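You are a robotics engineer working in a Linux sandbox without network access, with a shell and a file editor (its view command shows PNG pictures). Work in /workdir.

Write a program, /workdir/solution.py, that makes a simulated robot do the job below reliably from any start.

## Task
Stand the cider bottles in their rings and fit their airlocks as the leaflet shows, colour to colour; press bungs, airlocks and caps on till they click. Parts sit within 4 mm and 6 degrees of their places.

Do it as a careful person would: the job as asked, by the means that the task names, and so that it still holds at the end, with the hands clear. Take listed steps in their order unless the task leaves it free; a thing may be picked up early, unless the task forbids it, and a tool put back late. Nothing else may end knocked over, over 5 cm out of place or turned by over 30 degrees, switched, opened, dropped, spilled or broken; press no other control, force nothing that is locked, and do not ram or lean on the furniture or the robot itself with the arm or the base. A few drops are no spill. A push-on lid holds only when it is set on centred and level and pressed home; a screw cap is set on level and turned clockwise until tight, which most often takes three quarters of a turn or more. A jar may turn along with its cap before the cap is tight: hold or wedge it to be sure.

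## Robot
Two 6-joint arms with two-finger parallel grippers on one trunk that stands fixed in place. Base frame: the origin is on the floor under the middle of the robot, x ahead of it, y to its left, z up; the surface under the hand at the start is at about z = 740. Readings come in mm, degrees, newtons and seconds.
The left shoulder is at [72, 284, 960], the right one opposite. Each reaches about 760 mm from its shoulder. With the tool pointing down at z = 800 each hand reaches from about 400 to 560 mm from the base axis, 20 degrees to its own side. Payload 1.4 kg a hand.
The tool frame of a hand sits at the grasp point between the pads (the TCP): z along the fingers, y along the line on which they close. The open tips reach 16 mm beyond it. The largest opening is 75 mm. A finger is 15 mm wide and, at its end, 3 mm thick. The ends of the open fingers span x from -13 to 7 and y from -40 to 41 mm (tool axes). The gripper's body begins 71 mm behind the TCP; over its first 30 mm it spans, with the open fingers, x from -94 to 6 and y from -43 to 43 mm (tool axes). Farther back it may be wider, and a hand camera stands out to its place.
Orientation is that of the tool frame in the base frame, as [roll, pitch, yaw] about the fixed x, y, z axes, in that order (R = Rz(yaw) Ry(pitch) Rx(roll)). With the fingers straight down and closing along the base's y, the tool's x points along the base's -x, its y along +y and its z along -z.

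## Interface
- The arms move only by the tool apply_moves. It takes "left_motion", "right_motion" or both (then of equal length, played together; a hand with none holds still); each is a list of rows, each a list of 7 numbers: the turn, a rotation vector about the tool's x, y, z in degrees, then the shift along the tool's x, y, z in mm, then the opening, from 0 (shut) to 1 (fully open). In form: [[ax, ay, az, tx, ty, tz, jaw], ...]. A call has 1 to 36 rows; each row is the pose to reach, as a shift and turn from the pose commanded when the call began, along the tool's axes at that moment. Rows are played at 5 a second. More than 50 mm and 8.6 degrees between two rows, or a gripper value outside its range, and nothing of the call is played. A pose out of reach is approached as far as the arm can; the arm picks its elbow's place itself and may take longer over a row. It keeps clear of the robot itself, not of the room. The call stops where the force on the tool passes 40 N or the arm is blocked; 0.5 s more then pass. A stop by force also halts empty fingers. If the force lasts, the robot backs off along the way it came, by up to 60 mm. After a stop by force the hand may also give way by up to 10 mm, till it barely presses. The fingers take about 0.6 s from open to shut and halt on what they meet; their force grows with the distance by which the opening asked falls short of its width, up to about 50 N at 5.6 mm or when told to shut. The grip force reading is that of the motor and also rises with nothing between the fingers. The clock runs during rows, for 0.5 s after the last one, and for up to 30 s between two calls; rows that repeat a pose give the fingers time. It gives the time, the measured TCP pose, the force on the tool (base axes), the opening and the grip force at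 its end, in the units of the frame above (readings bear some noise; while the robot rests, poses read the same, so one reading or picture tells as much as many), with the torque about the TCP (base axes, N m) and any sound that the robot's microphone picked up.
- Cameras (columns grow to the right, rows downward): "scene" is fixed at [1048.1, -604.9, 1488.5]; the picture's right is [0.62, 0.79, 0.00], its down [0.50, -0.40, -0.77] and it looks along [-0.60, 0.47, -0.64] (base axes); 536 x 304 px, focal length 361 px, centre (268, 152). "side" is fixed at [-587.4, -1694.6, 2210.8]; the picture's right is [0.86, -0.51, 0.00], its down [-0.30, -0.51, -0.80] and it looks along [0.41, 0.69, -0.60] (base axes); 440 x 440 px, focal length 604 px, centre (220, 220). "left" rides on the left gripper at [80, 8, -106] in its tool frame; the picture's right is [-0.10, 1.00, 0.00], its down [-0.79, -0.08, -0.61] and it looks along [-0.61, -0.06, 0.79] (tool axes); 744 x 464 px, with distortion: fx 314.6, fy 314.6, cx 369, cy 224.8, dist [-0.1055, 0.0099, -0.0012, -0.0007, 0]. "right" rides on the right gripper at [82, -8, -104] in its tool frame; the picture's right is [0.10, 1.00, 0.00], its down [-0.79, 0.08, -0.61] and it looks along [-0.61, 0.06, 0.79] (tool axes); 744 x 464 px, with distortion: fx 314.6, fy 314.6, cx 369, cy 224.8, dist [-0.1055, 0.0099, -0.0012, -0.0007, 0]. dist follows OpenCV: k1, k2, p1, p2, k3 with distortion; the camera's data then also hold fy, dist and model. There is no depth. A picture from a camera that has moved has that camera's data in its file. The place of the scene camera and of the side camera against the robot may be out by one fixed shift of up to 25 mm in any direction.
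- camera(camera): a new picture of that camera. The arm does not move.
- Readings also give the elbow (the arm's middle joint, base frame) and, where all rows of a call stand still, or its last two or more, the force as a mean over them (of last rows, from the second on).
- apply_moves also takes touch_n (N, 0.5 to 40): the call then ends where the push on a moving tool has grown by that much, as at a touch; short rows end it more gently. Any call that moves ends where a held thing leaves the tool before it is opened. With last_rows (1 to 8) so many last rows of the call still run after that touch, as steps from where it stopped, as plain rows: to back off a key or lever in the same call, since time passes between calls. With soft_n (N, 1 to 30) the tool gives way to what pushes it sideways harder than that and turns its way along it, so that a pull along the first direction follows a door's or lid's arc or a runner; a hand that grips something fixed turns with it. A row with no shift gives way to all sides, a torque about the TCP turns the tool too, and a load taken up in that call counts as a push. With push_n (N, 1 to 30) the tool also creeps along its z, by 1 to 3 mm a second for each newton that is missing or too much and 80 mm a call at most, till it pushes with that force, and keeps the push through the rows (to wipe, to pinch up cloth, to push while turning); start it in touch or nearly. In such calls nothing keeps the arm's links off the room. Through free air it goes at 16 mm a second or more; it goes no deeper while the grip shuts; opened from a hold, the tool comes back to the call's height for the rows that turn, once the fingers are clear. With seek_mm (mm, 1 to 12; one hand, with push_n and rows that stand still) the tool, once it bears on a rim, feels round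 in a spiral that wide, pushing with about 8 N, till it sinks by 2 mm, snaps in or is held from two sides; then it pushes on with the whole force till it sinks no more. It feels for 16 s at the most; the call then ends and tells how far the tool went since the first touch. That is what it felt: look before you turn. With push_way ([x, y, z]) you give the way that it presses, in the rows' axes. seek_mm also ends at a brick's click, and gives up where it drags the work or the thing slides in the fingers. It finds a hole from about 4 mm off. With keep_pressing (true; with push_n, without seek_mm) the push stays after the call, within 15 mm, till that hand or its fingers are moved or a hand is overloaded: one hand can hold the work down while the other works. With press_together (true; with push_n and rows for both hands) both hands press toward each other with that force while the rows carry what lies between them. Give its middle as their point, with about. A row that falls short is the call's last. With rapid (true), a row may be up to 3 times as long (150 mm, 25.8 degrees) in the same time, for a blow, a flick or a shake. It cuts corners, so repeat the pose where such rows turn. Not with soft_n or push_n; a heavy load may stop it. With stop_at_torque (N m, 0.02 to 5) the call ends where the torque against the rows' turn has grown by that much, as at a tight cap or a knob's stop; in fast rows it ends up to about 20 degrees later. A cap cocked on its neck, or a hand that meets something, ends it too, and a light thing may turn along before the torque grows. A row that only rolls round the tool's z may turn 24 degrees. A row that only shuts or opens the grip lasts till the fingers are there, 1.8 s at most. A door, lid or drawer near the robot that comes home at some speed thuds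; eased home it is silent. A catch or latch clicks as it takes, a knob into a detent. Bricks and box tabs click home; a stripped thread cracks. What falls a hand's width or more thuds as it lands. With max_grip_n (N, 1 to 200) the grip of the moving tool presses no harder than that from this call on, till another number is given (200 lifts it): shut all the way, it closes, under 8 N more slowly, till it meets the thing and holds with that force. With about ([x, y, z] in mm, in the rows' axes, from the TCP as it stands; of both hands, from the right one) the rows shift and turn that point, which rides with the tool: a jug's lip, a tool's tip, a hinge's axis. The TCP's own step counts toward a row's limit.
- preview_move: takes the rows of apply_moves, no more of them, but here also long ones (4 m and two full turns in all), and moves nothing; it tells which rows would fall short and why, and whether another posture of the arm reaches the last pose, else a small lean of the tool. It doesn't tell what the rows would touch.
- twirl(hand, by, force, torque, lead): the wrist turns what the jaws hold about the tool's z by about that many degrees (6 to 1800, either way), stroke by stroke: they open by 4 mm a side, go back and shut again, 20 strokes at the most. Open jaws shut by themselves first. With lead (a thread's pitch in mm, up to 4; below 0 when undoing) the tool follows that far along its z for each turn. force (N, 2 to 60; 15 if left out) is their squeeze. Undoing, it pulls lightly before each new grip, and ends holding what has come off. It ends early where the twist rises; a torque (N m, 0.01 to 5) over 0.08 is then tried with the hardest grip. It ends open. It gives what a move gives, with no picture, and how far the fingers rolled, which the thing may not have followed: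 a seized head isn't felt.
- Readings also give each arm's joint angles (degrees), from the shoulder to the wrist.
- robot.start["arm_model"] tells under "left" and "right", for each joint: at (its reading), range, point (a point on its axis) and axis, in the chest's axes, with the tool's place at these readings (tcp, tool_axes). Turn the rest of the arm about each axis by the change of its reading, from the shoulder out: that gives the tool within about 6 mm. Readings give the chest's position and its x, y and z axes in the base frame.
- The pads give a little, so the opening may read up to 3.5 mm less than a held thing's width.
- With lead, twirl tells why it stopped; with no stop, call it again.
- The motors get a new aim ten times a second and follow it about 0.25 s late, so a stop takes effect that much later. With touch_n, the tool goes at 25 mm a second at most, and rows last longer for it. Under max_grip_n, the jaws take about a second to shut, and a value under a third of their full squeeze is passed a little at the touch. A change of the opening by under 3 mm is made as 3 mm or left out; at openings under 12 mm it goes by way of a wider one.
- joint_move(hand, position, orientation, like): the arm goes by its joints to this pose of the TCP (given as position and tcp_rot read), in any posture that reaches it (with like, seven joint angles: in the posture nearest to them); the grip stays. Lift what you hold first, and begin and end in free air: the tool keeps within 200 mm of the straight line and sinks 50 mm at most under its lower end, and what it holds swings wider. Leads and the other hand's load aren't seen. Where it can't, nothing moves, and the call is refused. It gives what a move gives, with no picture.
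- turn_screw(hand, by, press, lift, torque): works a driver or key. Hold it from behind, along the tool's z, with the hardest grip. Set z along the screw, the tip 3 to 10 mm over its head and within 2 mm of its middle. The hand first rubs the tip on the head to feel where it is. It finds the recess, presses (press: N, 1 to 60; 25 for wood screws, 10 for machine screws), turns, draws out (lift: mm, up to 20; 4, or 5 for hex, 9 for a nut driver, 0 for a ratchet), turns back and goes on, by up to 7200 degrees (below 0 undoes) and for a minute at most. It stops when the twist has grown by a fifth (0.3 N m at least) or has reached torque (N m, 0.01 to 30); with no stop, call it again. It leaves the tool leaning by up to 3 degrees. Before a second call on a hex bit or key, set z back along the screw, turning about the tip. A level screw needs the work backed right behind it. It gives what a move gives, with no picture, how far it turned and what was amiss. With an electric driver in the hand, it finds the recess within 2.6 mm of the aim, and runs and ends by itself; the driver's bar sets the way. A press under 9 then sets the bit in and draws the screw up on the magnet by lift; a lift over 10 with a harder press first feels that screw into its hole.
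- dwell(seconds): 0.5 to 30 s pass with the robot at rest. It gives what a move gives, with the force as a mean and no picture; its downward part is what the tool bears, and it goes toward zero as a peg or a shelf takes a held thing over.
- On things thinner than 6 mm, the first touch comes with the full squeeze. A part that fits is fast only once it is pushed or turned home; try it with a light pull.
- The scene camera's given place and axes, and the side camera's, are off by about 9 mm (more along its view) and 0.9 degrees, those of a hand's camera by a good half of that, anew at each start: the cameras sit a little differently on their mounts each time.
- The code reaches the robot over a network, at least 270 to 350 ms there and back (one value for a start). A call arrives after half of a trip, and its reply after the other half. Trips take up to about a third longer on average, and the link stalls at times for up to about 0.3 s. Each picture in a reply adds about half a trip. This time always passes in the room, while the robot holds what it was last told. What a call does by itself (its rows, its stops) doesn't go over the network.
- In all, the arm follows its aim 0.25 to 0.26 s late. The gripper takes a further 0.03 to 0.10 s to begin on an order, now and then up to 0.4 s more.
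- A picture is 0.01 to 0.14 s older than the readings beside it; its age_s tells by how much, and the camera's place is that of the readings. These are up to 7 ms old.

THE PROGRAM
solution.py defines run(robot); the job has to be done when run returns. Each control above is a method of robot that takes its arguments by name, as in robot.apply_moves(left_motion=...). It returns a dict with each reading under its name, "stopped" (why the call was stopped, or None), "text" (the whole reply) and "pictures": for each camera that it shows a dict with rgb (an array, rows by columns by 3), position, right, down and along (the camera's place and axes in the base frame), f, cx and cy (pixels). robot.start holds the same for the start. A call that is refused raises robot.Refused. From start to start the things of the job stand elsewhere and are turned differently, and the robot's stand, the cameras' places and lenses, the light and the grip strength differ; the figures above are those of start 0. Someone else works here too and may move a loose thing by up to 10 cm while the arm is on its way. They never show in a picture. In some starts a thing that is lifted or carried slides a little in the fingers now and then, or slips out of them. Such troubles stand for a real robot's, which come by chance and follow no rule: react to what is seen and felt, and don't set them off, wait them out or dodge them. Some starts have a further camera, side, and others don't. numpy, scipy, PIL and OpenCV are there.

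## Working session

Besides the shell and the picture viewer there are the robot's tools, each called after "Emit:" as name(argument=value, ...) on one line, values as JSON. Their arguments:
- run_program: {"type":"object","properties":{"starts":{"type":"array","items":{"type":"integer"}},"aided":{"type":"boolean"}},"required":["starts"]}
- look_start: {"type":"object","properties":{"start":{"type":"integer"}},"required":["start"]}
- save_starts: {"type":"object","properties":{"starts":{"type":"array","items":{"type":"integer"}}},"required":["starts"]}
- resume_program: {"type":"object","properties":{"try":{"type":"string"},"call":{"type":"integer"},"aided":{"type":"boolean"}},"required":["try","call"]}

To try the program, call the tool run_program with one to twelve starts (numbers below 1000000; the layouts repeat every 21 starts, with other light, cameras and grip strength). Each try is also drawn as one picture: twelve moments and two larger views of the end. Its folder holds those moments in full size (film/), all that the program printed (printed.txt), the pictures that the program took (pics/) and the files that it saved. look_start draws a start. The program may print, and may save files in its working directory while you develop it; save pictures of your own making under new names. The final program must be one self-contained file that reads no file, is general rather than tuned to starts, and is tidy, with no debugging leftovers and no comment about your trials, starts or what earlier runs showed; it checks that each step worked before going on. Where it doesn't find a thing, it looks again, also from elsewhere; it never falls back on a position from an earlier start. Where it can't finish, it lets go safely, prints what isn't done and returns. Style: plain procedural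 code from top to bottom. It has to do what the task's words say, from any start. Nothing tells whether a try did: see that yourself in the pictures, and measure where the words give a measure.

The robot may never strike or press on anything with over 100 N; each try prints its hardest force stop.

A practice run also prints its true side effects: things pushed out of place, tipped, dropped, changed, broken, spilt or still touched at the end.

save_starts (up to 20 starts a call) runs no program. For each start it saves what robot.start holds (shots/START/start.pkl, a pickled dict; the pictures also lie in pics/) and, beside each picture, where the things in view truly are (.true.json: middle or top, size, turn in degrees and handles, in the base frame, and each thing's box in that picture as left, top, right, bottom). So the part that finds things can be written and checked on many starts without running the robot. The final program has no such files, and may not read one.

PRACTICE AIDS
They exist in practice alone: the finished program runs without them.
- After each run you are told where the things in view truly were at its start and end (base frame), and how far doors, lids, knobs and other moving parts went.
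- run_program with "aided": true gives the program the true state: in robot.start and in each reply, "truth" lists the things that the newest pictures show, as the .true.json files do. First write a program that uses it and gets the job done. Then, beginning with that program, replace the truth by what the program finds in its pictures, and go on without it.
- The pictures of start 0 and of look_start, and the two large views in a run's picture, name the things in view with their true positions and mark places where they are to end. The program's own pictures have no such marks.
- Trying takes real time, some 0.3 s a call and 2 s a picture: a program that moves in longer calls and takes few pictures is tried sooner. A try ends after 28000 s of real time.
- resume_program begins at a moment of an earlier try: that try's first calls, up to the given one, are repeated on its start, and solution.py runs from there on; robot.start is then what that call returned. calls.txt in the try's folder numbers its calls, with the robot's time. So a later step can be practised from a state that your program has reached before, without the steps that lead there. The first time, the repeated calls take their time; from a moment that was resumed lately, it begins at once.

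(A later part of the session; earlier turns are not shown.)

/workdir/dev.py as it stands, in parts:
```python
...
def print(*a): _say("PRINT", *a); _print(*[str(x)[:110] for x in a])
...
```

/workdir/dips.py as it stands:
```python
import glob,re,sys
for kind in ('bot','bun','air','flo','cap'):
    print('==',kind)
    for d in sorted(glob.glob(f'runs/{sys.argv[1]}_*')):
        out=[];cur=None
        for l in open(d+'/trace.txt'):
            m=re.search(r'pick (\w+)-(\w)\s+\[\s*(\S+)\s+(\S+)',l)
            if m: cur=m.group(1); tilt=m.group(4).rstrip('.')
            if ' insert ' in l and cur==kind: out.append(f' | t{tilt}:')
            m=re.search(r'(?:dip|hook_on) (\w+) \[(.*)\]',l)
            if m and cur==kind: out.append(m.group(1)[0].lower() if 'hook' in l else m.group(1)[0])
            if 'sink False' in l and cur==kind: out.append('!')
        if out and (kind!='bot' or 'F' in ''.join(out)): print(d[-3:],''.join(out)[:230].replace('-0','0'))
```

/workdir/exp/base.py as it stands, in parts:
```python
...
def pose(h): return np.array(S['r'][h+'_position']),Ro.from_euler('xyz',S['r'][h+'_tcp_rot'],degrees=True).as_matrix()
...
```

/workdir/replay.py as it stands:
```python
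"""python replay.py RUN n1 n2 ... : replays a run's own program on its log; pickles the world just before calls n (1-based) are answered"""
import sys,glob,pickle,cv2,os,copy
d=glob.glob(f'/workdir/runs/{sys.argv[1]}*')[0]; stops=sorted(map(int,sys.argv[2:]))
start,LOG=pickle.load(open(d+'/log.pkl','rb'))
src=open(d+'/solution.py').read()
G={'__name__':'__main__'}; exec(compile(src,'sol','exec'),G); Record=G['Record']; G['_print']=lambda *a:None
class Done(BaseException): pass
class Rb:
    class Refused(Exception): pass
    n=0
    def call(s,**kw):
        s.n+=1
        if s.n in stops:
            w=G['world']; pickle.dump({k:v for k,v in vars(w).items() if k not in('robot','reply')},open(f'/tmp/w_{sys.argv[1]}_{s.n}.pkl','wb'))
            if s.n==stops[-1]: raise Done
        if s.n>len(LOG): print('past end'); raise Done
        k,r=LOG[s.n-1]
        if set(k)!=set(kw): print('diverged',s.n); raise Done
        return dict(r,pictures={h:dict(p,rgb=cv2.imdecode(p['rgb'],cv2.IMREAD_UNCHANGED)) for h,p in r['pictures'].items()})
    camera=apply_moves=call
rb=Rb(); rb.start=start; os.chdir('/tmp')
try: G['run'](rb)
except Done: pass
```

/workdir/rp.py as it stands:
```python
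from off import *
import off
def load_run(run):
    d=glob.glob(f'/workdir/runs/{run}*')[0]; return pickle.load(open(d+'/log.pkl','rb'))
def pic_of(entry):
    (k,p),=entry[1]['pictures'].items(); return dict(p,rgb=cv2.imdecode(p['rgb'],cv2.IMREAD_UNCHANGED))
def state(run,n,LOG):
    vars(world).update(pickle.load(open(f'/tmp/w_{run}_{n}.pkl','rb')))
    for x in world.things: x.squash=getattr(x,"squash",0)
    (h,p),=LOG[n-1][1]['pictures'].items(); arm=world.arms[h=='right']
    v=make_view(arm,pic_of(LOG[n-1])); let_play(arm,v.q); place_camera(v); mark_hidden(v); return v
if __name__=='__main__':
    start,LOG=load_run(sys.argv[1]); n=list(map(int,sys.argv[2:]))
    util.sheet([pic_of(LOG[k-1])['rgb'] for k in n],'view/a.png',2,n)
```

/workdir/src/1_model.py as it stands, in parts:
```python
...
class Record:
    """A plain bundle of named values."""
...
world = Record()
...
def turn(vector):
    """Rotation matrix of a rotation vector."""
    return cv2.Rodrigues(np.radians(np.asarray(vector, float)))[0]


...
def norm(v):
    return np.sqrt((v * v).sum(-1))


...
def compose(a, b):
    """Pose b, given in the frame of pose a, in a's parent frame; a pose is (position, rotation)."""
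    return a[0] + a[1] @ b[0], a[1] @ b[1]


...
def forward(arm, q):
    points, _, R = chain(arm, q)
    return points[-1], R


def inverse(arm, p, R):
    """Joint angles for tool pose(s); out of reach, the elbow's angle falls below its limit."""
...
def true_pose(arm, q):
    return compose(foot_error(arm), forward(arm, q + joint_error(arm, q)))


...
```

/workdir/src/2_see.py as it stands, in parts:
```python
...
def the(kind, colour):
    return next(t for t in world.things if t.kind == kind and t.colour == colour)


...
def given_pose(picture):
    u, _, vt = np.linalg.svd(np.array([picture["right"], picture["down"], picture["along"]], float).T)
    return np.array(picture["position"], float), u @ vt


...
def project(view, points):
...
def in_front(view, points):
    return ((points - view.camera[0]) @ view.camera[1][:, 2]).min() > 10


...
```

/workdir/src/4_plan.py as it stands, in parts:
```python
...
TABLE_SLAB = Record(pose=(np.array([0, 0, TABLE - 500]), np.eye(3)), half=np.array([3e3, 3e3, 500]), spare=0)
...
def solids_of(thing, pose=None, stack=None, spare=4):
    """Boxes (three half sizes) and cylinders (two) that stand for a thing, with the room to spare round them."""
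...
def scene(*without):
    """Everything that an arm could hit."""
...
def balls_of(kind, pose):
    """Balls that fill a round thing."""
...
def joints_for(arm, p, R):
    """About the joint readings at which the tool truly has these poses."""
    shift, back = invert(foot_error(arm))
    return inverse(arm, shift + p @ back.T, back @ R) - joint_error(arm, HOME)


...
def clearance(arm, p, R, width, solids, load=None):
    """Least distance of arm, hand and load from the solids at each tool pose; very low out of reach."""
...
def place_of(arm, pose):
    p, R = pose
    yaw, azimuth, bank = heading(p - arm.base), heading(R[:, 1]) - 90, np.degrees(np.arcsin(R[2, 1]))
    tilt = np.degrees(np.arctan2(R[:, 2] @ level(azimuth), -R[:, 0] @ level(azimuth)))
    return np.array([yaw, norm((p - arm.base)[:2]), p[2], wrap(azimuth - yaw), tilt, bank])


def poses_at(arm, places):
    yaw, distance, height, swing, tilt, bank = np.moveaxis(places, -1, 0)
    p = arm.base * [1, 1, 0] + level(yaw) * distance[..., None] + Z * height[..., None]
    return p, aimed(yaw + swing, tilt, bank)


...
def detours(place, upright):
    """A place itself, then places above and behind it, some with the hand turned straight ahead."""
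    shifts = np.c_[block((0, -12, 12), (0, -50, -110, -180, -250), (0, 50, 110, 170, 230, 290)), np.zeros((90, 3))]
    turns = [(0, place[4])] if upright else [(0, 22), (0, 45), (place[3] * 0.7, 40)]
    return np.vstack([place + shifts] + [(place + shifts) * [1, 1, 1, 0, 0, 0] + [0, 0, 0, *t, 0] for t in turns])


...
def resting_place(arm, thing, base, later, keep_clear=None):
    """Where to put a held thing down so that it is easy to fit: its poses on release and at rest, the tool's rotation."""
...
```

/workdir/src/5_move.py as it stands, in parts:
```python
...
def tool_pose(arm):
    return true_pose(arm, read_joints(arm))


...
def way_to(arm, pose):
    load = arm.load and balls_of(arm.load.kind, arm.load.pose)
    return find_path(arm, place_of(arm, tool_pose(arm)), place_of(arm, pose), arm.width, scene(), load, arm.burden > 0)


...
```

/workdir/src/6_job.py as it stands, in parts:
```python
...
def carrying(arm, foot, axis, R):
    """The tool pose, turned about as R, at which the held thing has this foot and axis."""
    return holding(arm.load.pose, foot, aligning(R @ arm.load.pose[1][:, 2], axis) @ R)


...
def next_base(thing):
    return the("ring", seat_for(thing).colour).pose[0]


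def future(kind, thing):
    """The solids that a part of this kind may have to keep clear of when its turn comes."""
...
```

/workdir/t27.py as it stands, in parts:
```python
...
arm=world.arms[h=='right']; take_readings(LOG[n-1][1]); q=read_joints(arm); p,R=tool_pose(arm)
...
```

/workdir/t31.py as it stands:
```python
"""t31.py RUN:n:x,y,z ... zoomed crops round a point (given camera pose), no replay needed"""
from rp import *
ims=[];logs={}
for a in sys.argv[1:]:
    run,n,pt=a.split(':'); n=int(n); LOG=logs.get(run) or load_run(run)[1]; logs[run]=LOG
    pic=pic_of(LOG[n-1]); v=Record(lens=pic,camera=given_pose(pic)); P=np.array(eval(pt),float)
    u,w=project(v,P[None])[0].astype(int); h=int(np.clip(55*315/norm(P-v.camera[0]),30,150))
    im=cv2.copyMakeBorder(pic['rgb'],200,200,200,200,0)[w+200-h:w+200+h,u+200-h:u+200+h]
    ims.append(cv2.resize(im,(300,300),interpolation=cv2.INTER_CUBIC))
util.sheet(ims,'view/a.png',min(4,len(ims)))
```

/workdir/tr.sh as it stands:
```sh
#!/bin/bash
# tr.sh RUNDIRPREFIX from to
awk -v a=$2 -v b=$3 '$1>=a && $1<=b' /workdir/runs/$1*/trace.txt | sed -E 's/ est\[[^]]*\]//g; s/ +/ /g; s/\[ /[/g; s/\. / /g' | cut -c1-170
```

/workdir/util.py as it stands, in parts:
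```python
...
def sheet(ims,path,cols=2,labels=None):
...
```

```bash
cd /workdir && cat > t38.py <<'E'
"""t38.py RUN name : when a thing's true place changes"""
from rp import *
s,L=load_run(sys.argv[1]); last=None
for n,(k,r) in enumerate(L,1):
    if r.get('heard') and r['heard']!='snap': print(n,'heard',r['heard'])
    for t in r.get('truth') or []:
        if t['name']==sys.argv[2] and 'camera' in k:
            c=np.array(t['centre'])
            if last is None or norm(c-last[1])>4: print(last and last[0],'->',n,t['centre'],t['tilt'])
            last=(n,c)
E
python t38.py 028_start222 "blue trial bottle" | tail; ./tr.sh 028_start222 440 582 | grep -v "locate\|settle" | cut -c1-150 | tail -42
```

```text
None -> 1 [342.0, 282.0, 812.0] 0
116 -> 122 [341.0, 282.0, 846.0] 1
122 -> 125 [475.0, 16.0, 865.0] 1
125 -> 127 [500.0, -1.0, 866.0] 1
127 -> 133 [500.0, -1.0, 833.0] 1
494 -> 496 [323.0, 0.0, 773.0] 90
569 heard thud
688 -> 692 [341.0, 24.0, 772.0] 90
718 heard thud
509 1104.8 set_jaws w20.8 f14.4
510 1107.2 insert left bot-r 
511 1107.2 look flo-w[0.91 n82 s1.3] t1 err[-3.9 -0.9 -1 ] t1
514 1114.4 look flo-w[0.80 n72 s0.8] t0 err[-2.1 1.5 0.1] t1 | bot-r[0.93 n78 s2.2] t0 err[-2.7 1 1.2] t0
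516 1117.3 look flo-w[0.77 n69 s0.4] t0 err[-2.5 1.3 -0 ] t1 | bot-r[0.97 n76 s0.6] t0 err[-2.8 1 1.2] t0
519 1123.0 dip True [-0.7 0.6 -5.2]
520 1125.3 sink True
521 1127.2 set_jaws w40.8 f0.0
525 1134.2 look bot-r[0.88 n96 s2.5] t0 err[-3.1 1.2 1.2] t0
525 1134.2 shows_float True [[253.0, 254.0, 253.0], [212.0, 105.0, 84.0]]
525 1134.2 pick flo-w [-46 32 0 0 33 22 0.]
528 1146.8 look flo-w[0.97 n74 s0.7] t1 err[-2.5 0 -0.1] t0
530 1150.4 look flo-w[0.92 n82 s0.7] t1 err[-2.2 -0 -0.1] t0
534 1159.2 set_jaws w21.3 f12.9
535 1161.7 insert left bot-g 
536 1161.7 look flo-w[0.97 n87 s2.1] t1 err[-1.8 -0.8 -0.4] t0
539 1169.7 look flo-w[0.93 n84 s0.7] t1 err[-2.3 -0.1 -0.5] t1 | bot-g[0.79 n70 s0.6] t0 err[-3.9 1.4 1.3] t0
541 1172.5 look flo-w[0.83 n75 s1.1] t0 err[-3.2 -0.3 0.2] t2 | bot-g[0.83 n48 s0.8] t0 err[-3.9 1.3 1.3] t0
544 1178.0 dip True [-0.3 0.2 -5 ]
545 1180.6 sink True
546 1182.4 set_jaws w41.3 f0.1
549 1186.4 look bot-g[0.85 n84 s1.0] t0 err[-4.2 1.5 1.3] t0
549 1186.4 shows_float True [[255.0, 255.0, 254.0], [102.0, 180.0, 101.0]]
549 1186.4 pick flo-w [-65 38 0 0 33 22 0.]
552 1196.0 look flo-w[0.96 n76 s1.2] t1 err[-2.5 -1.4 0.5] t0
554 1199.1 look flo-w[0.93 n84 s0.9] t1 err[-2.4 -1.3 0.5] t0
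557 1206.4 set_jaws w21.3 f11.7
558 1208.8 insert left bot-b 
559 1208.8 look flo-w[0.89 n80 s2.0] t2 err[-2.7 -1.4 0.8] t0
562 1216.6 look flo-w[0.94 n85 s1.7] t1 err[-3.1 0.9 0.7] t2 | bot-b UNSEEN[none] t1 err[173.7 0.9 60.7] t90
564 1219.4 look flo-w[0.96 n86 s0.7] t1 err[-2.6 0.6 0.7] t1 | bot-b UNSEEN[none] t1 err[173.7 0.9 60.7] t90
567 1224.7 dip True [0.2 -0 -5 ]
568 1227.1 sink True
569 1229.0 HEARD/STOP thud None
569 1229.0 set_jaws w41.3 f0.1
573 1235.5 look bot-b UNSEEN[none] t1 err[173.7 0.9 60.7] t90
573 1235.5 shows_float False [[180.0, 166.0, 130.0], [173.0, 156.0, 122.0]]
575 1239.7 look bot-b UNSEEN[0.19 n18 s4.1] t1 err[173.5 1.1 60.7] t90
575 1239.7 shows_float True [[228.0, 230.0, 215.0], [120.0, 108.0, 89.0]]
575 1239.7 pick cap-g [46 48 0 0 11 40 0.]
579 1255.5 look cap-g[1.00 n76 s1.3] t0 err[-2.3 1.4 0.1] t0
581 1258.8 look cap-g[0.97 n78 s1.5] t1 err[-2.1 2 -0 ] t0
```

```bash
cd /workdir && ./tr.sh 028_start222 455 500 | grep -v "locate" | cut -c1-170; python rp.py 028_start222 $(python - <<'E'
from rp import *
s,L=load_run('028_start222'); print(*[n for n in range(476,497) if 'camera' in L[n-1][0]][-4:])
E
); grep -E "^(48[4-9]|49[0-7]) " runs/028_start222/calls.txt
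```

```text
455 978.1 look air-b[0.91 n130 s0.8] t1 err[-3.8 2.2 1.5] t0 | bot-b[0.99 n71 s1.3] t1 err[-2.4 0.3 1.8] t0
458 984.1 settle miss[0.3 0.1 0.4] trim[-0.1 0 0.1 -0.5 -0 -0.1]
459 985.6 dip True [0.8 -0.6 -2.2]
461 987.9 look air-b[0.92 n91 s1.0] t2 err[-4.4 2.3 0.6] t1 | bot-b[0.80 n75 s3.3] t1 err[-3.4 1.2 0.8] t1
461 987.9 sink True
462 990.7 set_jaws w53.5 f0.1
463 992.5 press air-b left 
466 998.5 look air-b[0.99 n72 s0.8] t1 err[-3 0.5 0.1] t0 | bot-b[0.98 n44 s1.6] t1 err[-3.3 0.7 1.8] t0
468 1003.7 settle miss[0.4 -0.2 1.1] trim[-0.1 0.1 -0.2 0 0 -0 ]
469 1006.2 set_jaws w32.7 f34.0
477 1017.8 HEARD/STOP snap None
478 1020.5 push_until_click True
479 1022.6 set_jaws w53.7 f0.0
480 1024.9 pick flo-w [13 48 0 0 33 22 0.]
484 1039.8 look flo-w[1.00 n84 s1.7] t0 err[-0.4 1.4 0.3] t0
486 1043.0 look flo-w[0.98 n88 s2.3] t0 err[-0 1.9 0.2] t0
491 1051.8 settle miss[0.8 0.1 3.4] trim[0.1 -1.1 2 -1.5 0.2 0.1]
492 1054.9 set_jaws w21.1 f8.9
493 1057.8 put_down right 
494 1057.8 look flo-w[0.83 n75 s1.5] t3 err[3.8 5.9 -2.3] t0
496 1069.0 find_slid 0.83 t3 err[-4.9 0.2 -1 ] t1
496 1069.0 look flo-w[0.83 n75 s3.0] t3 err[-4.9 0.2 -1 ] t1
497 1072.0 settle miss[-0.1 -0.1 1.3] trim[0 0 0 0 0 0.]
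499 1075.8 set_jaws w40.2 f0.0
500 1077.9 pick flo-w [-32 28 0 0 33 22 0.]
484 1040.3 s camera
485 1043.0 s apply_moves
486 1043.6 s camera
487 1046.6 s apply_moves
488 1047.9 s apply_moves
489 1049.2 s apply_moves
490 1050.6 s apply_moves
491 1051.8 s apply_moves
492 1054.9 s apply_moves
493 1057.8 s apply_moves
494 1058.3 s camera
495 1069.0 s apply_moves
496 1069.5 s camera
497 1072.0 s apply_moves
```

View /workdir/view/a.png

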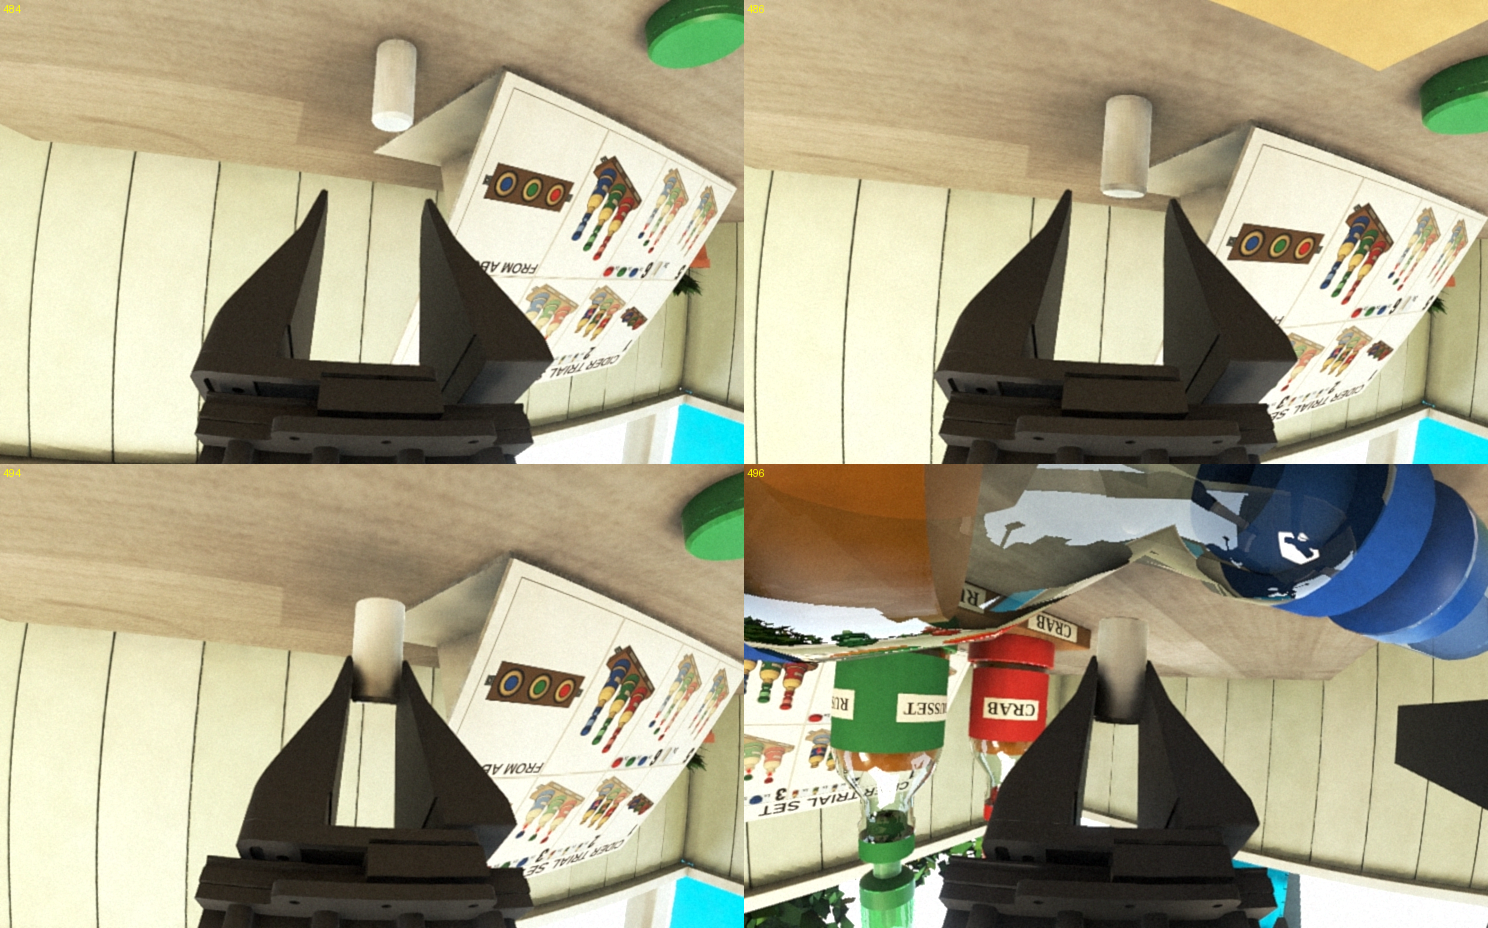

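```bash
cd /workdir && export OMP_NUM_THREADS=1; time python replay.py 028_start222 494 495 496; cat t27.py; cat > t39.py <<'E'
from rp import *
run,n=sys.argv[1].split(':'); n=int(n); start,LOG=load_run(run)
vars(world).update(pickle.load(open(f'/tmp/w_{run}_{n}.pkl','rb')))
k,r=LOG[n-1]; name=[x for x in k if 'motion' in x][0]; arm=world.arms['right' in name]
o=forward(arm,arm.command); tgt=the(*sys.argv[2].split('-'))
for row in k[name][::2]:
    q=inverse(arm,*compose(o,(np.array(row[3:6]),turn(row[:3])))); p,R=true_pose(arm,q)
    load=arm.load and balls_of(arm.load.kind,arm.load.pose)
    print(p.round(),q.round(),place_of(arm,(p,R)).round(),'gap %.0f'%clearance(arm,p[None],R[None],arm.width,solids_of(tgt),load)[0])
print(r[arm.name+'_position'],r[arm.name+'_joint angles'],r[arm.name+'_elbow'],tgt.pose[0],tgt.stack)
E
python t39.py 028_start222:495 bottle-blue
```

```text
"""t27.py RUN n hand : nearest true things to arm parts at call n"""
from rp import *
run,n,h=sys.argv[1],int(sys.argv[2]),sys.argv[3]
start,LOG=load_run(run)
vars(world).update(pickle.load(open(f'/tmp/w_{run}_{n}.pkl','rb')))
arm=world.arms[h=='right']; take_readings(LOG[n-1][1]); q=read_joints(arm); p,R=tool_pose(arm)
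pts=chain(arm,q+joint_error(arm,q))[0]; print('q',q,'\nchain',pts.round().tolist(),'\ntool',p,place_of(arm,(p,R)))
balls=np.vstack([FINGER_BALLS+[0,arm.width/2,0,0],(FINGER_BALLS+[0,arm.width/2,0,0])*[1,-1,1,1],HAND_BALLS])
items=[(t.kind+t.colour,solids_of(t,spare=0),middle_of(t)) for t in world.things if t.pose and not t.holder]+[('table',[TABLE_SLAB],0*X),('tray',scene()[1:3],0*X)]
for name,S,c in items:
    g=gaps(p+balls[:,:3]@R.T,balls[:,3],S); k=g.argmin()
    L=np.vstack([np.linspace(a,b,8) for a,b in zip(pts[1:5],pts[2:6])]); g2=gaps(L,0,S,200)
    if g[k]<35 or g2.min()<100: print(name,c.round(),'hand gap %.0f'%g[k],balls[k],'| link axis gap %.0f at %.1f'%(g2.min(),g2.argmin()/8))
[ 708. -140.  811.] [13. 80. 23. 31. -0.  1.] [ 14. 667. 811.   0.  48.   0.] gap 70
[ 696. -123.  811.] [15. 74. 35. 25. -0.  1.] [ 16. 660. 811.   0.  48.   0.] gap 70
[672. -90. 810.] [18. 68. 48. 18. -0.  1.] [ 19. 647. 810.   0.  48.   0.] gap 70
[637. -48. 809.] [23. 62. 60. 11. -0.  1.] [ 24. 629. 809.   0.  48.   0.] gap 36
[591.  -4. 808.] [28. 56. 72.  5. -1.  1.] [ 29. 608. 808.   0.  49.   0.] gap -19
[537.  37. 807.] [34. 51. 83. -1. -1.  1.] [ 35. 584. 807.   0.  49.   0.] gap -40
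[481.  70. 806.] [40. 47. 92. -6. -1.  1.] [ 41. 561. 806.   0.  50.   0.] gap -12
[428.  94. 805.] [ 45.  43. 100. -11.  -1.   1.] [ 47. 539. 805.   0.  50.   0.] gap 37
[384. 108. 804.] [ 50.  40. 106. -15.  -1.   1.] [ 52. 521. 804.   0.  50.   0.] gap 70
[352. 116. 803.] [ 53.  38. 111. -17.  -2.   0.] [ 55. 508. 803.   0.  50.   0.] gap 70
[335. 119. 803.] [ 55.  37. 113. -18.  -2.   0.] [ 57. 502. 803.   0.  51.   0.] gap 70
[345.7, 115.4, 799.6] [54.9, 36.5, 0.0, 113.1, -18.2, 88.3, 0.5] [162.0, -155.0, 1171.8] [497.23   0.19 761.27] ['bottle', 'bung', 'airlock']
real	1m11.975s
user	1m11.904s
sys	0m0.530s
```

```bash
cd /workdir && ls runs/028_start210/pics runs/028_start228/pics | wc -l; dmesg 2>/dev/null | tail -3; ./tr.sh 028_start211 50 190 | grep -v "locate\|recover" | cut -c1-150 | head -64; python t38.py 028_start211 "green bung" | head -8; grep -c . runs/028_start215/trace.txt; grep shows_float runs/028_start215/trace.txt | cut -c1-100;  python t38.py 028_start215 "airlock float" | tail -2; python - <<'E'
from rp import *
s,L=load_run('028_start215')
print([ [t['centre'] for t in r['truth'] if 'float' in t['name']] for k,r in L if 'camera' in k][-6:])
E
```

```text
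105
 50 130.1 insert left rin-g 
 51 130.1 look bot-g[0.91 n59 s2.0] t1 err[-2 1.6 1.5] t1
 54 140.8 look bot-g[0.91 n59 s0.6] t0 err[-3.1 0.8 0.9] t0 | rin-g UNSEEN[none]
 56 143.4 look bot-g[0.91 n58 s0.5] t0 err[-3 1.6 1.1] t1 | rin-g UNSEEN[none]
 59 147.6 settle miss[-0.4 -0 0.4] trim[-0 0 0 -0.3 0.2 -0.1]
 60 148.9 dip True [-1.3 0.3 -4.2]
 62 151.1 look bot-g[0.93 n52 s0.6] t0 err[-2.7 0.6 0.8] t1 | rin-g UNSEEN[none]
 62 151.1 sink True
 64 156.6 set_jaws w53.6 f0.0
 66 158.5 look bot-g[0.88 n56 s1.6] t0 err[-2.8 1.5 0.9] t0
 66 158.5 pick bot-b [6 36 0 0 132 34 0.]
 69 167.7 look bot-b[0.96 n86 s2.7] t1 err[-5 2.6 1.1] t0
 71 171.6 look bot-b[1.00 n71 s0.8] t1 err[-5.1 3.1 1.1] t0
 72 175.0 settle miss[0 0.1 0.7] trim[0 0 0 0 0 0.]
 73 177.4 set_jaws w33.8 f34.5
 74 179.9 insert left rin-b 
 75 179.9 look bot-b[0.97 n62 s1.6] t0 err[-3.4 3.7 2.1] t1
 79 197.2 look bot-b[0.97 n62 s0.7] t0 err[-3.1 2 1.4] t1 | rin-b UNSEEN[none]
 81 200.5 look bot-b[0.97 n61 s0.5] t0 err[-2.7 2.6 2.5] t1 | rin-b UNSEEN[none]
 87 209.6 settle miss[0.4 -0.4 1.5] trim[0 0.1 -0.2 -0.3 0.2 -0.1]
 88 211.1 dip True [-0.8 0.1 -4.8]
 90 213.5 look bot-b[1.00 n55 s0.6] t1 err[-2.9 2 1 ] t1 | rin-b UNSEEN[none]
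 90 213.5 sink True
 92 218.8 set_jaws w53.6 f0.1
 94 220.6 look bot-b[1.00 n63 s2.4] t1 err[-2.3 2.2 1.6] t0
 94 220.6 pick bot-r [-5 36 0 0 132 34 0.]
 98 230.3 look bot-r[0.88 n78 s1.5] t0 err[-3.4 2 0.9] t0
100 233.5 look bot-r[0.88 n65 s1.6] t1 err[-3.3 1.7 1 ] t0
102 237.8 settle miss[-0.5 0.6 -0.6] trim[-0.1 0.1 -0 -0.1 -0.1 -0.2]
103 240.0 set_jaws w33.8 f34.8
104 242.4 insert left rin-r 
105 242.4 look bot-r[0.84 n47 s1.2] t1 err[-4.1 1.7 0.9] t0
108 248.4 look bot-r[0.86 n54 s0.8] t1 err[-3.7 1 0.2] t0 | rin-r UNSEEN[none]
110 251.2 look bot-r[0.84 n53 s1.1] t0 err[-3.1 1.1 0.3] t0 | rin-r UNSEEN[none]
114 257.7 settle miss[-0.2 0.2 -0.3] trim[-0 -0.4 0.3 -0.6 -0 -0.3]
115 259.1 dip True [-0.6 0.3 -3.1]
117 261.7 look bot-r[0.75 n40 s0.6] t1 err[-3.3 1.7 0.5] t0 | rin-r UNSEEN[none]
117 261.7 sink True
119 266.4 set_jaws w54.0 f0.0
121 268.5 look bot-r[0.81 n50 s2.3] t0 err[-3.8 2 1.2] t0
121 268.5 pick bun-g [4 52 0 0 20 34 15.]
125 282.8 look bun-g[1.00 n66 s1.1] t0 err[-1.9 2.4 -0.7] t0
127 285.9 look bun-g[1.00 n50 s0.7] t0 err[-1.7 2.5 -0.7] t0
129 289.8 settle miss[-0.3 0.5 -1.2] trim[-0 -0.2 1 -0.7 -0 -0 ]
130 294.6 set_jaws w0.4 f0.1
131 296.6 set_jaws w54.3 f0.1
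131 296.6 PRINT green bung: the fingers missed it
132 298.5 pick bun-g [4 52 0 0 20 34 15.]
134 300.5 look bun-g[1.00 n63 s1.3] t0 err[-1.6 3 -0.7] t0
134 300.5 PRINT green bung: something is in the way
134 300.5 tow bun-g right 
137 309.2 look bun-g[1.00 n70 s0.7] t0 err[-2.3 3 -0.7] t0
138 312.3 settle miss[0.4 0.2 0.2] trim[0 0 0 0 0 0.]
141 321.1 set_jaws w45.2 f0.1
142 321.1 look bun-g[0.97 n64 s1.1] t63 err[1.4 2 -0.9] t63
142 321.1 PRINT green bung: it did not come along
142 321.1 pick bun-b [2 40 0 0 20 34 0.]
145 329.1 look bun-b[0.99 n67 s1.6] t0 err[-1.2 2.4 -0.4] t0
147 332.3 look bun-b[0.98 n59 s0.9] t0 err[-1 2.5 -0.5] t0
151 339.1 settle miss[0.1 0.3 -0.2] trim[-0 -0.4 0.8 -0.6 0.1 -0.1]
152 342.1 set_jaws w30.8 f9.8
153 345.0 insert right bot-b 
154 345.0 look bun-b[0.99 n78 s2.2] t0 err[0.2 3.5 -0.9] t0
157 352.6 look bun-b[0.97 n76 s1.8] t1 err[-3.1 3 0.7] t1 | bot-b[0.96 n52 s1.4] t1 err[-2.4 2.5 2.2] t0
None -> 1 [728.0, -132.0, 753.0] 0
127 -> 134 [736.0, -132.0, 753.0] 0
137 -> 142 [720.0, -135.0, 754.0] 63
279 -> 285 [706.0, -156.0, 756.0] 90
290 -> 295 [705.0, -156.0, 788.0] 90
295 -> 299 [316.0, 197.0, 782.0] 61
299 -> 307 [312.0, 197.0, 754.0] 63
309 -> 313 [313.0, 197.0, 788.0] 63
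350
476 1079.8    shows_float True [[242.0, 240.0, 234.0], [211.0, 97.0, 78.0]]
501 1143.1    shows_float True [[225.0, 223.0, 219.0], [88.0, 141.0, 78.0]]
523 1187.0    shows_float True [[229.0, 227.0, 222.0], [90.0, 109.0, 148.0]]
648 -> 648 [451.0, 350.0, 959.0] 0
648 -> 648 [448.0, 152.0, 959.0] 0
[[[449.0, 249.0, 959.0], [451.0, 350.0, 959.0], [448.0, 152.0, 959.0]], [[449.0, 249.0, 959.0], [451.0, 350.0, 959.0], [448.0, 152.0, 959.0]], [[449.0, 249.0, 959.0], [451.0, 350.0, 959.0], [448.0, 152.0, 959.0]], [[449.0, 249.0, 959.0], [451.0, 350.0, 959.0], [448.0, 152.0, 959.0]], [[449.0, 249.0, 959.0], [451.0, 350.0, 959.0], [448.0, 151.0, 959.0]], [[449.0, 249.0, 959.0], [451.0, 350.0, 959.0], [448.0, 152.0, 959.0]]]
```

```bash
cd /workdir && sed -i "s|for l in open(d+'/trace.txt')|for l in (open(d+'/trace.txt') if __import__('os').path.exists(d+'/trace.txt') else [])|" dips.py; python dips.py 028 | cut -c1-200 | head -50; ./tr.sh 028_start222 36 130 | grep -v "locate\|recover\|settle" | cut -c1-130 | head -30
```

```text
== bot
== bun
211  | t40:T | t20:T | t-4:T!T
213  | t16:T | t38:T | t28:T!T!T
215  | t16:T | t40:T | t16:T
222  | t20:T | t16:T | t28:T
223  | t24:T | t32:T | t20:T
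229  | t16:T | t40:T | t28:T
230  | t42:T | t40:T | t20:T
== air
211  | t-24:T | t-16:T | t-24:T
213  | t-24:FFT | t-24:T | t-24: | t-20:T
215  | t-16:T | t-24:T | t-24:T
222  | t-12:FFT | t-16:FFT | t-16:FFT
223  | t-12:T | t-16:T | t-20:T
229  | t-20:FFFFFFFFT | t-12:FT!T | t-12:T
230  | t-24:T | t-24:FFT | t-24:T
== flo
211  | t56:T | t52:T | t40:T
213  | t28:T | t56:T | t56:T
215  | t20:T | t28:T | t24:T
222  | t28:T | t32:T | t38:T
223  | t24:T | t32:T | t56:T
229  | t24:T | t24:T | t56:T
230  | t56:T | t56:T | t50:T
== cap
211  | t48:t | t24:t | t44:t
213  | t24:t | t28:t | t44:t
215  | t20:t | t24:t | t24:t
222  | t48:t | t40:t | t38:t
223  | t36:t | t28:t | t42:t
229  | t24:t | t24:t | t24:ft
230  | t28:t | t28:t | t36:t
 37 84.3 pick air-b [13 32 0 -15 42 34 0.]
 41 97.5 look air-b[0.99 n113 s2.1] t91 err[-2.9 0.8 -0.7] t90
 43 102.0 look air-b[0.92 n99 s2.2] t91 err[-3.5 1 -0.6] t90
 45 109.4 set_jaws w33.2 f18.4
 46 112.9 put_down left 
 47 112.9 look air-b[0.85 n82 s2.8] t90 err[-4 0.3 -0.3] t90
 47 112.9 PRINT blue airlock: no free way
 48 118.6 put_down left 
 49 118.6 look air-b[0.75 n74 s1.3] t90 err[-3.4 1.6 -0.2] t90
 49 118.6 PRINT blue airlock: no free way
 49 118.6 put_down left 
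 50 118.6 look air-b[0.75 n75 s0.9] t90 err[-3.5 1.3 -0.1] t90
 50 118.6 PRINT blue airlock: no free way
 50 118.6 put_down left 
 51 118.6 look air-b[0.78 n78 s0.6] t90 err[-2.6 1.2 0 ] t90
 54 134.1 look air-b[0.88 n79 s0.3] t90 err[-0.4 -5.5 -1.3] t91
 57 140.6 set_jaws w53.2 f0.1
 58 142.4 pick bot-r [5 36 0 0 132 34 0.]
 62 154.0 look bot-r[0.88 n78 s1.8] t1 err[-4.4 2 1 ] t0
 64 157.3 look bot-r[0.86 n57 s1.6] t1 err[-4.3 2.1 1.1] t0
 66 163.4 set_jaws w33.2 f36.2
 67 165.8 insert left rin-r 
 68 165.8 look bot-r[0.88 n52 s1.0] t1 err[-2.9 1.7 1.7] t1
 71 172.2 look bot-r[0.88 n45 s1.1] t1 err[-4.2 1.2 0.9] t1 | rin-r UNSEEN[none]
 73 175.3 look bot-r[0.86 n51 s0.9] t0 err[-3.8 0.9 0.8] t0 | rin-r UNSEEN[none]
 77 182.3 dip True [0.1 -0.9 -3.9]
 79 185.0 look bot-r[0.77 n37 s1.0] t0 err[-3.6 0.8 -0.4] t0 | rin-r UNSEEN[none]
 79 185.0 sink True
 81 189.7 set_jaws w53.2 f0.2
 83 191.5 look bot-r[0.82 n45 s1.4] t0 err[-3.7 1 0.7] t0
```

```bash
cd /workdir && ./tr.sh 028_start211 190 345 | grep  "bun-g\|PRINT\|tow" | cut -c1-130 | head -70
```

```text
239 518.0 pick bun-g [3 52 0 0 20 34 0.]
242 529.3 locate bun-g None true[[720.0, -135.0, 754.0]]
242 529.3 look bun-g UNSEEN[0.91 n62 s1.3] t63 err[-0.2 2.2 -0.3] t63
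242 529.3 PRINT green bung: it is not where it was
242 529.3 search bun-g 
246 536.1 locate bun-g 0.94 t62 err[-2 1 0.9] t63
246 536.1 pick bun-g [1 52 0 0 20 34 0.]
248 540.5 locate bun-g None true[[720.0, -135.0, 754.0]]
248 540.5 look bun-g UNSEEN[0.85 n56 s2.3] t62 err[-2 0.9 0.9] t63
248 540.5 PRINT green bung: it is not where it was
248 540.5 search bun-g 
252 547.3 locate bun-g 0.94 t63 err[-1 1.5 0.2] t63
252 547.3 pick bun-g [-2 52 0 0 20 34 0.]
254 551.8 locate bun-g None true[[720.0, -135.0, 754.0]]
254 551.8 look bun-g UNSEEN[0.82 n53 s2.6] t63 err[-1.1 1.5 0.2] t63
254 551.8 PRINT green bung: it is not where it was
254 551.8 search bun-g 
258 558.5 locate bun-g 0.98 t63 err[-0.6 1.9 -0 ] t63
258 558.5 pick bun-g [0 52 0 0 20 34 0.]
260 562.7 locate bun-g None true[[720.0, -135.0, 754.0]]
260 562.7 look bun-g UNSEEN[0.86 n57 s2.6] t63 err[-0.7 1.8 0 ] t63
260 562.7 PRINT green bung: it is not where it was
260 562.7 search bun-g 
264 570.0 locate bun-g 0.96 t62 err[-0.6 2 -0.1] t63
264 570.0 pick bun-g [2 52 0 0 20 34 0.]
266 574.0 locate bun-g None true[[720.0, -135.0, 754.0]]
266 574.0 look bun-g UNSEEN[0.85 n58 s1.2] t62 err[-0.6 2 -0.1] t63
266 574.0 PRINT green bung: it is not where it was
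266 574.0 search bun-g 
270 580.9 locate bun-g 1.0 t65 err[-0.9 1.5 -0.3] t63
270 580.9 pick bun-g [-3 52 0 0 20 34 0.]
272 585.2 locate bun-g None true[[720.0, -135.0, 754.0]]
272 585.2 look bun-g UNSEEN[0.87 n58 s3.1] t65 err[-0.9 1.4 -0.2] t63
272 585.2 PRINT green bung: it is not where it was
272 585.2 search bun-g 
276 592.0 locate bun-g 0.92 t54 err[-2.2 6.4 -1.8] t63
276 592.0 tow bun-g right 
279 601.3 look bun-g[0.76 n53 s2.6] t46 err[-1.1 3.2 -1.2] t63
285 614.4 locate bun-g 0.99 t90 err[-0 0.1 0.2] t90
285 614.4 look bun-g[0.99 n81 s0.4] t90 err[-0 0.1 0.2] t90
285 614.4 pick bun-g [-17 52 0 0 20 34 0.]
288 621.8 look bun-g[0.98 n53 s1.6] t90 err[-0.9 2.4 -0.7] t90
290 625.0 look bun-g[1.00 n32 s1.5] t90 err[-1 2.5 -0.9] t90
295 635.4 look bun-g[0.96 n71 s1.6] t91 err[-0.6 2.6 -0.6] t90
299 650.6 look bun-g[0.97 n72 s0.7] t62 err[-4.2 1.6 0.6] t61
303 658.9 pick bun-g [284 -4 0 0 20 34 0.]
307 676.2 look bun-g[1.00 n61 s0.9] t64 err[-4.5 1.4 1.4] t63
309 679.5 look bun-g[1.00 n76 s0.6] t64 err[-4.4 1 1.1] t63
313 688.2 look bun-g[0.93 n75 s1.3] t64 err[-4.7 0.9 -0.1] t63
316 695.8 look bun-g[0.93 n74 s1.2] t0 err[-3.1 2.1 0.8] t1 | bot-g UNSEEN[none] t1 err[-3.6 2.7 2 ] t0
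318 699.1 look bun-g[0.53 n42 s1.3] t0 err[-3.1 2.5 0.9] t1 | bot-g UNSEEN[none] t1 err[-3.6 2.7 2 ] t0
326 710.1 look bun-g[0.76 n45 s1.9] t9 err[-3.4 1.9 1.5] t1 | bot-g UNSEEN[none] t1 err[-3.6 2.7 1 ] t1
329 714.9 look bun-g[0.63 n50 s1.7] t1 err[-3.1 2 1.2] t8 | bot-g UNSEEN[none] t1 err[-3.6 2.7 2 ] t0
333 720.9 look bun-g[0.70 n42 s1.0] t1 err[-4 2.1 1.3] t6 | bot-g UNSEEN[none] t1 err[-3.6 2.7 1 ] t1
335 725.5 press bun-g left 
338 730.9 look bun-g[0.96 n74 s1.2] t1 err[-3.1 3.1 1.1] t0 | bot-g[1.00 n36 s1.4] t1 err[-3.8 3 2 ] t0
```

```bash
cd /workdir && python t31.py 028_start211:127:728,-132,753 028_start211:134:736,-132,753 028_start211:242:720,-135,754 028_start211:248:720,-135,754 028_start211:288:706,-156,756 028_start211:307:312,197,754 028_start211:318:499,100,900 028_start211:329:499,100,900; (export OMP_NUM_THREADS=1; python replay.py 028_start211 127 242 248 288 318 > /dev/null 2>&1 &)
```

```text
(no output)
```

View /workdir/view/a.png

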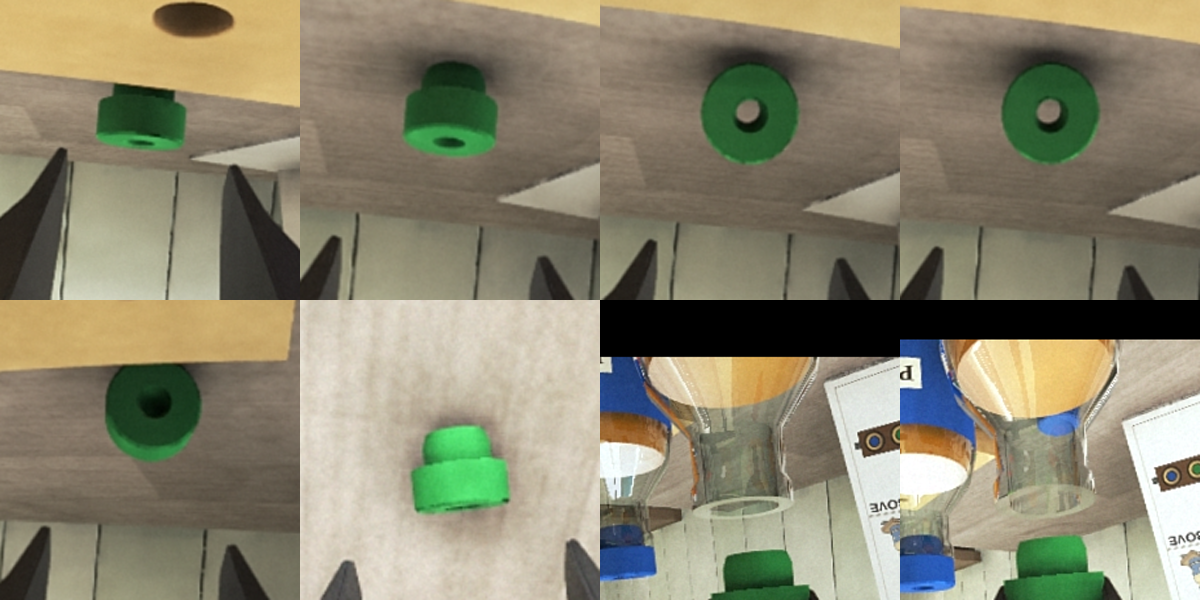

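```bash
cd /workdir && python t38.py 028_start214 "green trial bottle" | tail -5; python - <<'E'
from rp import *
ims=[]
for run,P,rng,name in (('028_start214',[-156,639,773],range(105,260),'green trial bottle'),('028_start222',[323,0,773],range(500,900),'blue trial bottle')):
    s,L=load_run(run); c=[]
    for n in rng:
        if 'camera' in L[n-1][0]:
            T=[t for t in L[n-1][1]['truth'] if t['name']==name]
            if not T: continue
            P=np.array(T[0]['centre']); pic=pic_of(L[n-1]); v=Record(lens=pic,camera=given_pose(pic)); u,w=project(v,P[None])[0].astype(int)
            if 80<u<660 and 40<w<300 and in_front(v,P[None]): c.append((n,pic,u,w,norm(P-v.camera[0])))
    print([(x[0],int(x[4])) for x in c])
    for n,pic,u,w,d in c[:4]:
        h=int(np.clip(120*315/d,30,190)); im=cv2.copyMakeBorder(pic['rgb'],200,200,200,200,0)[w+200-h:w+200+h,u+200-h:u+200+h]
        ims.append(cv2.resize(im,(360,360),interpolation=cv2.INTER_CUBIC))
util.sheet(ims,'view/a.png',4)
E
```

```text
None -> 1 [-4.0, 742.0, 812.0] 0
97 -> 104 [-3.0, 740.0, 845.0] 1
104 -> 106 [-89.0, 639.0, 773.0] 90
106 -> 110 [-156.0, 639.0, 773.0] 90
[(112, 372), (118, 514), (178, 376), (252, 375)]
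[(504, 259), (506, 234), (511, 234), (668, 283), (670, 352), (680, 283), (682, 351), (692, 305), (694, 366), (748, 413), (750, 493), (753, 435), (755, 529), (768, 459), (771, 488), (774, 467), (777, 500), (841, 413), (843, 492), (846, 435), (848, 530), (861, 458), (864, 488), (867, 467), (870, 500)]
```

View /workdir/view/a.png

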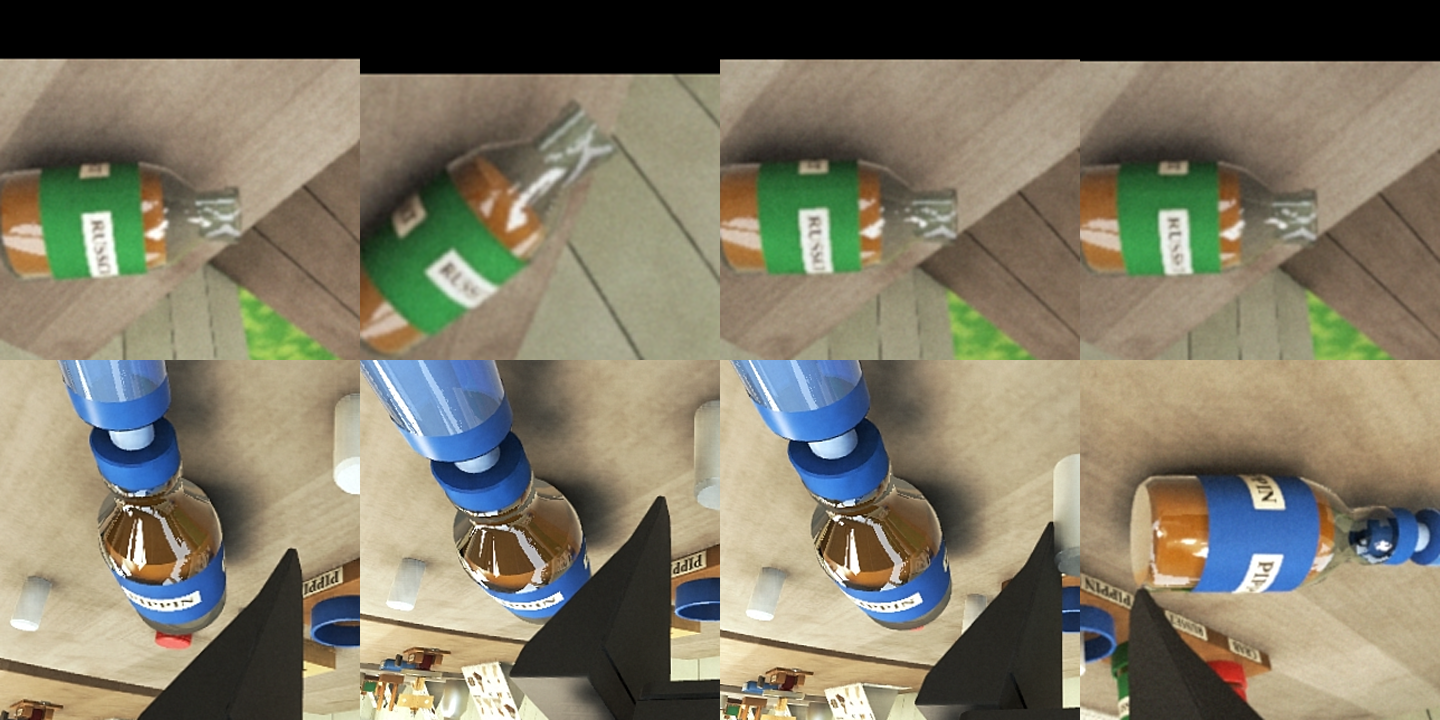

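```bash
cd /workdir && export OMP_NUM_THREADS=1; python replay.py 028_start222 48; cat > t40.py <<'E'
from rp import *
vars(world).update(pickle.load(open('/tmp/w_028_start222_48.pkl','rb')))
arm=world.arms[0]; thing=arm.load
(foot, attitude), rest, R = resting_place(arm, thing, next_base(thing), future(thing.kind, thing), None)
g=carrying(arm, foot + 25 * Z, attitude[:, 2], R); load=balls_of(thing.kind,thing.pose)
ends=np.array([place_of(arm,tool_pose(arm)),place_of(arm,g)]); print(ends, foot)
solids=scene() + [Record(pose=TABLE_SLAB.pose, half=TABLE_SLAB.half, spare=15)]
print(clearance(arm,*poses_at(arm,ends),arm.width,solids,load), joints_for(arm,*poses_at(arm,ends)))
print(way_to(arm,g))
for e in ends:
    v=detours(e,False); r=clearance(arm,*poses_at(arm,v),arm.width,solids,load); print((r>10).sum(),(r>40).sum())
E
python t40.py; grep -h "bot-. UNSEEN" runs/028_start2{11,13,15,23,29,30}/trace.txt runs/025*/trace.txt | awk '{print $3,$4}' | cut -c1-8 | sort | uniq -c
```

```text
[[-22.5  602.35 794.2   35.1   32.02   0.09]
 [-51.2  367.34 784.6    1.1   32.21  -0.  ]] [266.81  42.93 757.1 ]
[-99.  -88.9] [[-26.23  79.93  19.11  54.14 -20.54 -35.39]
 [-52.01  19.75 133.23  -6.35  -1.62  -3.13]]
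None
206 161
175 161
      1 look air
     35 look bun
      4 look flo
```

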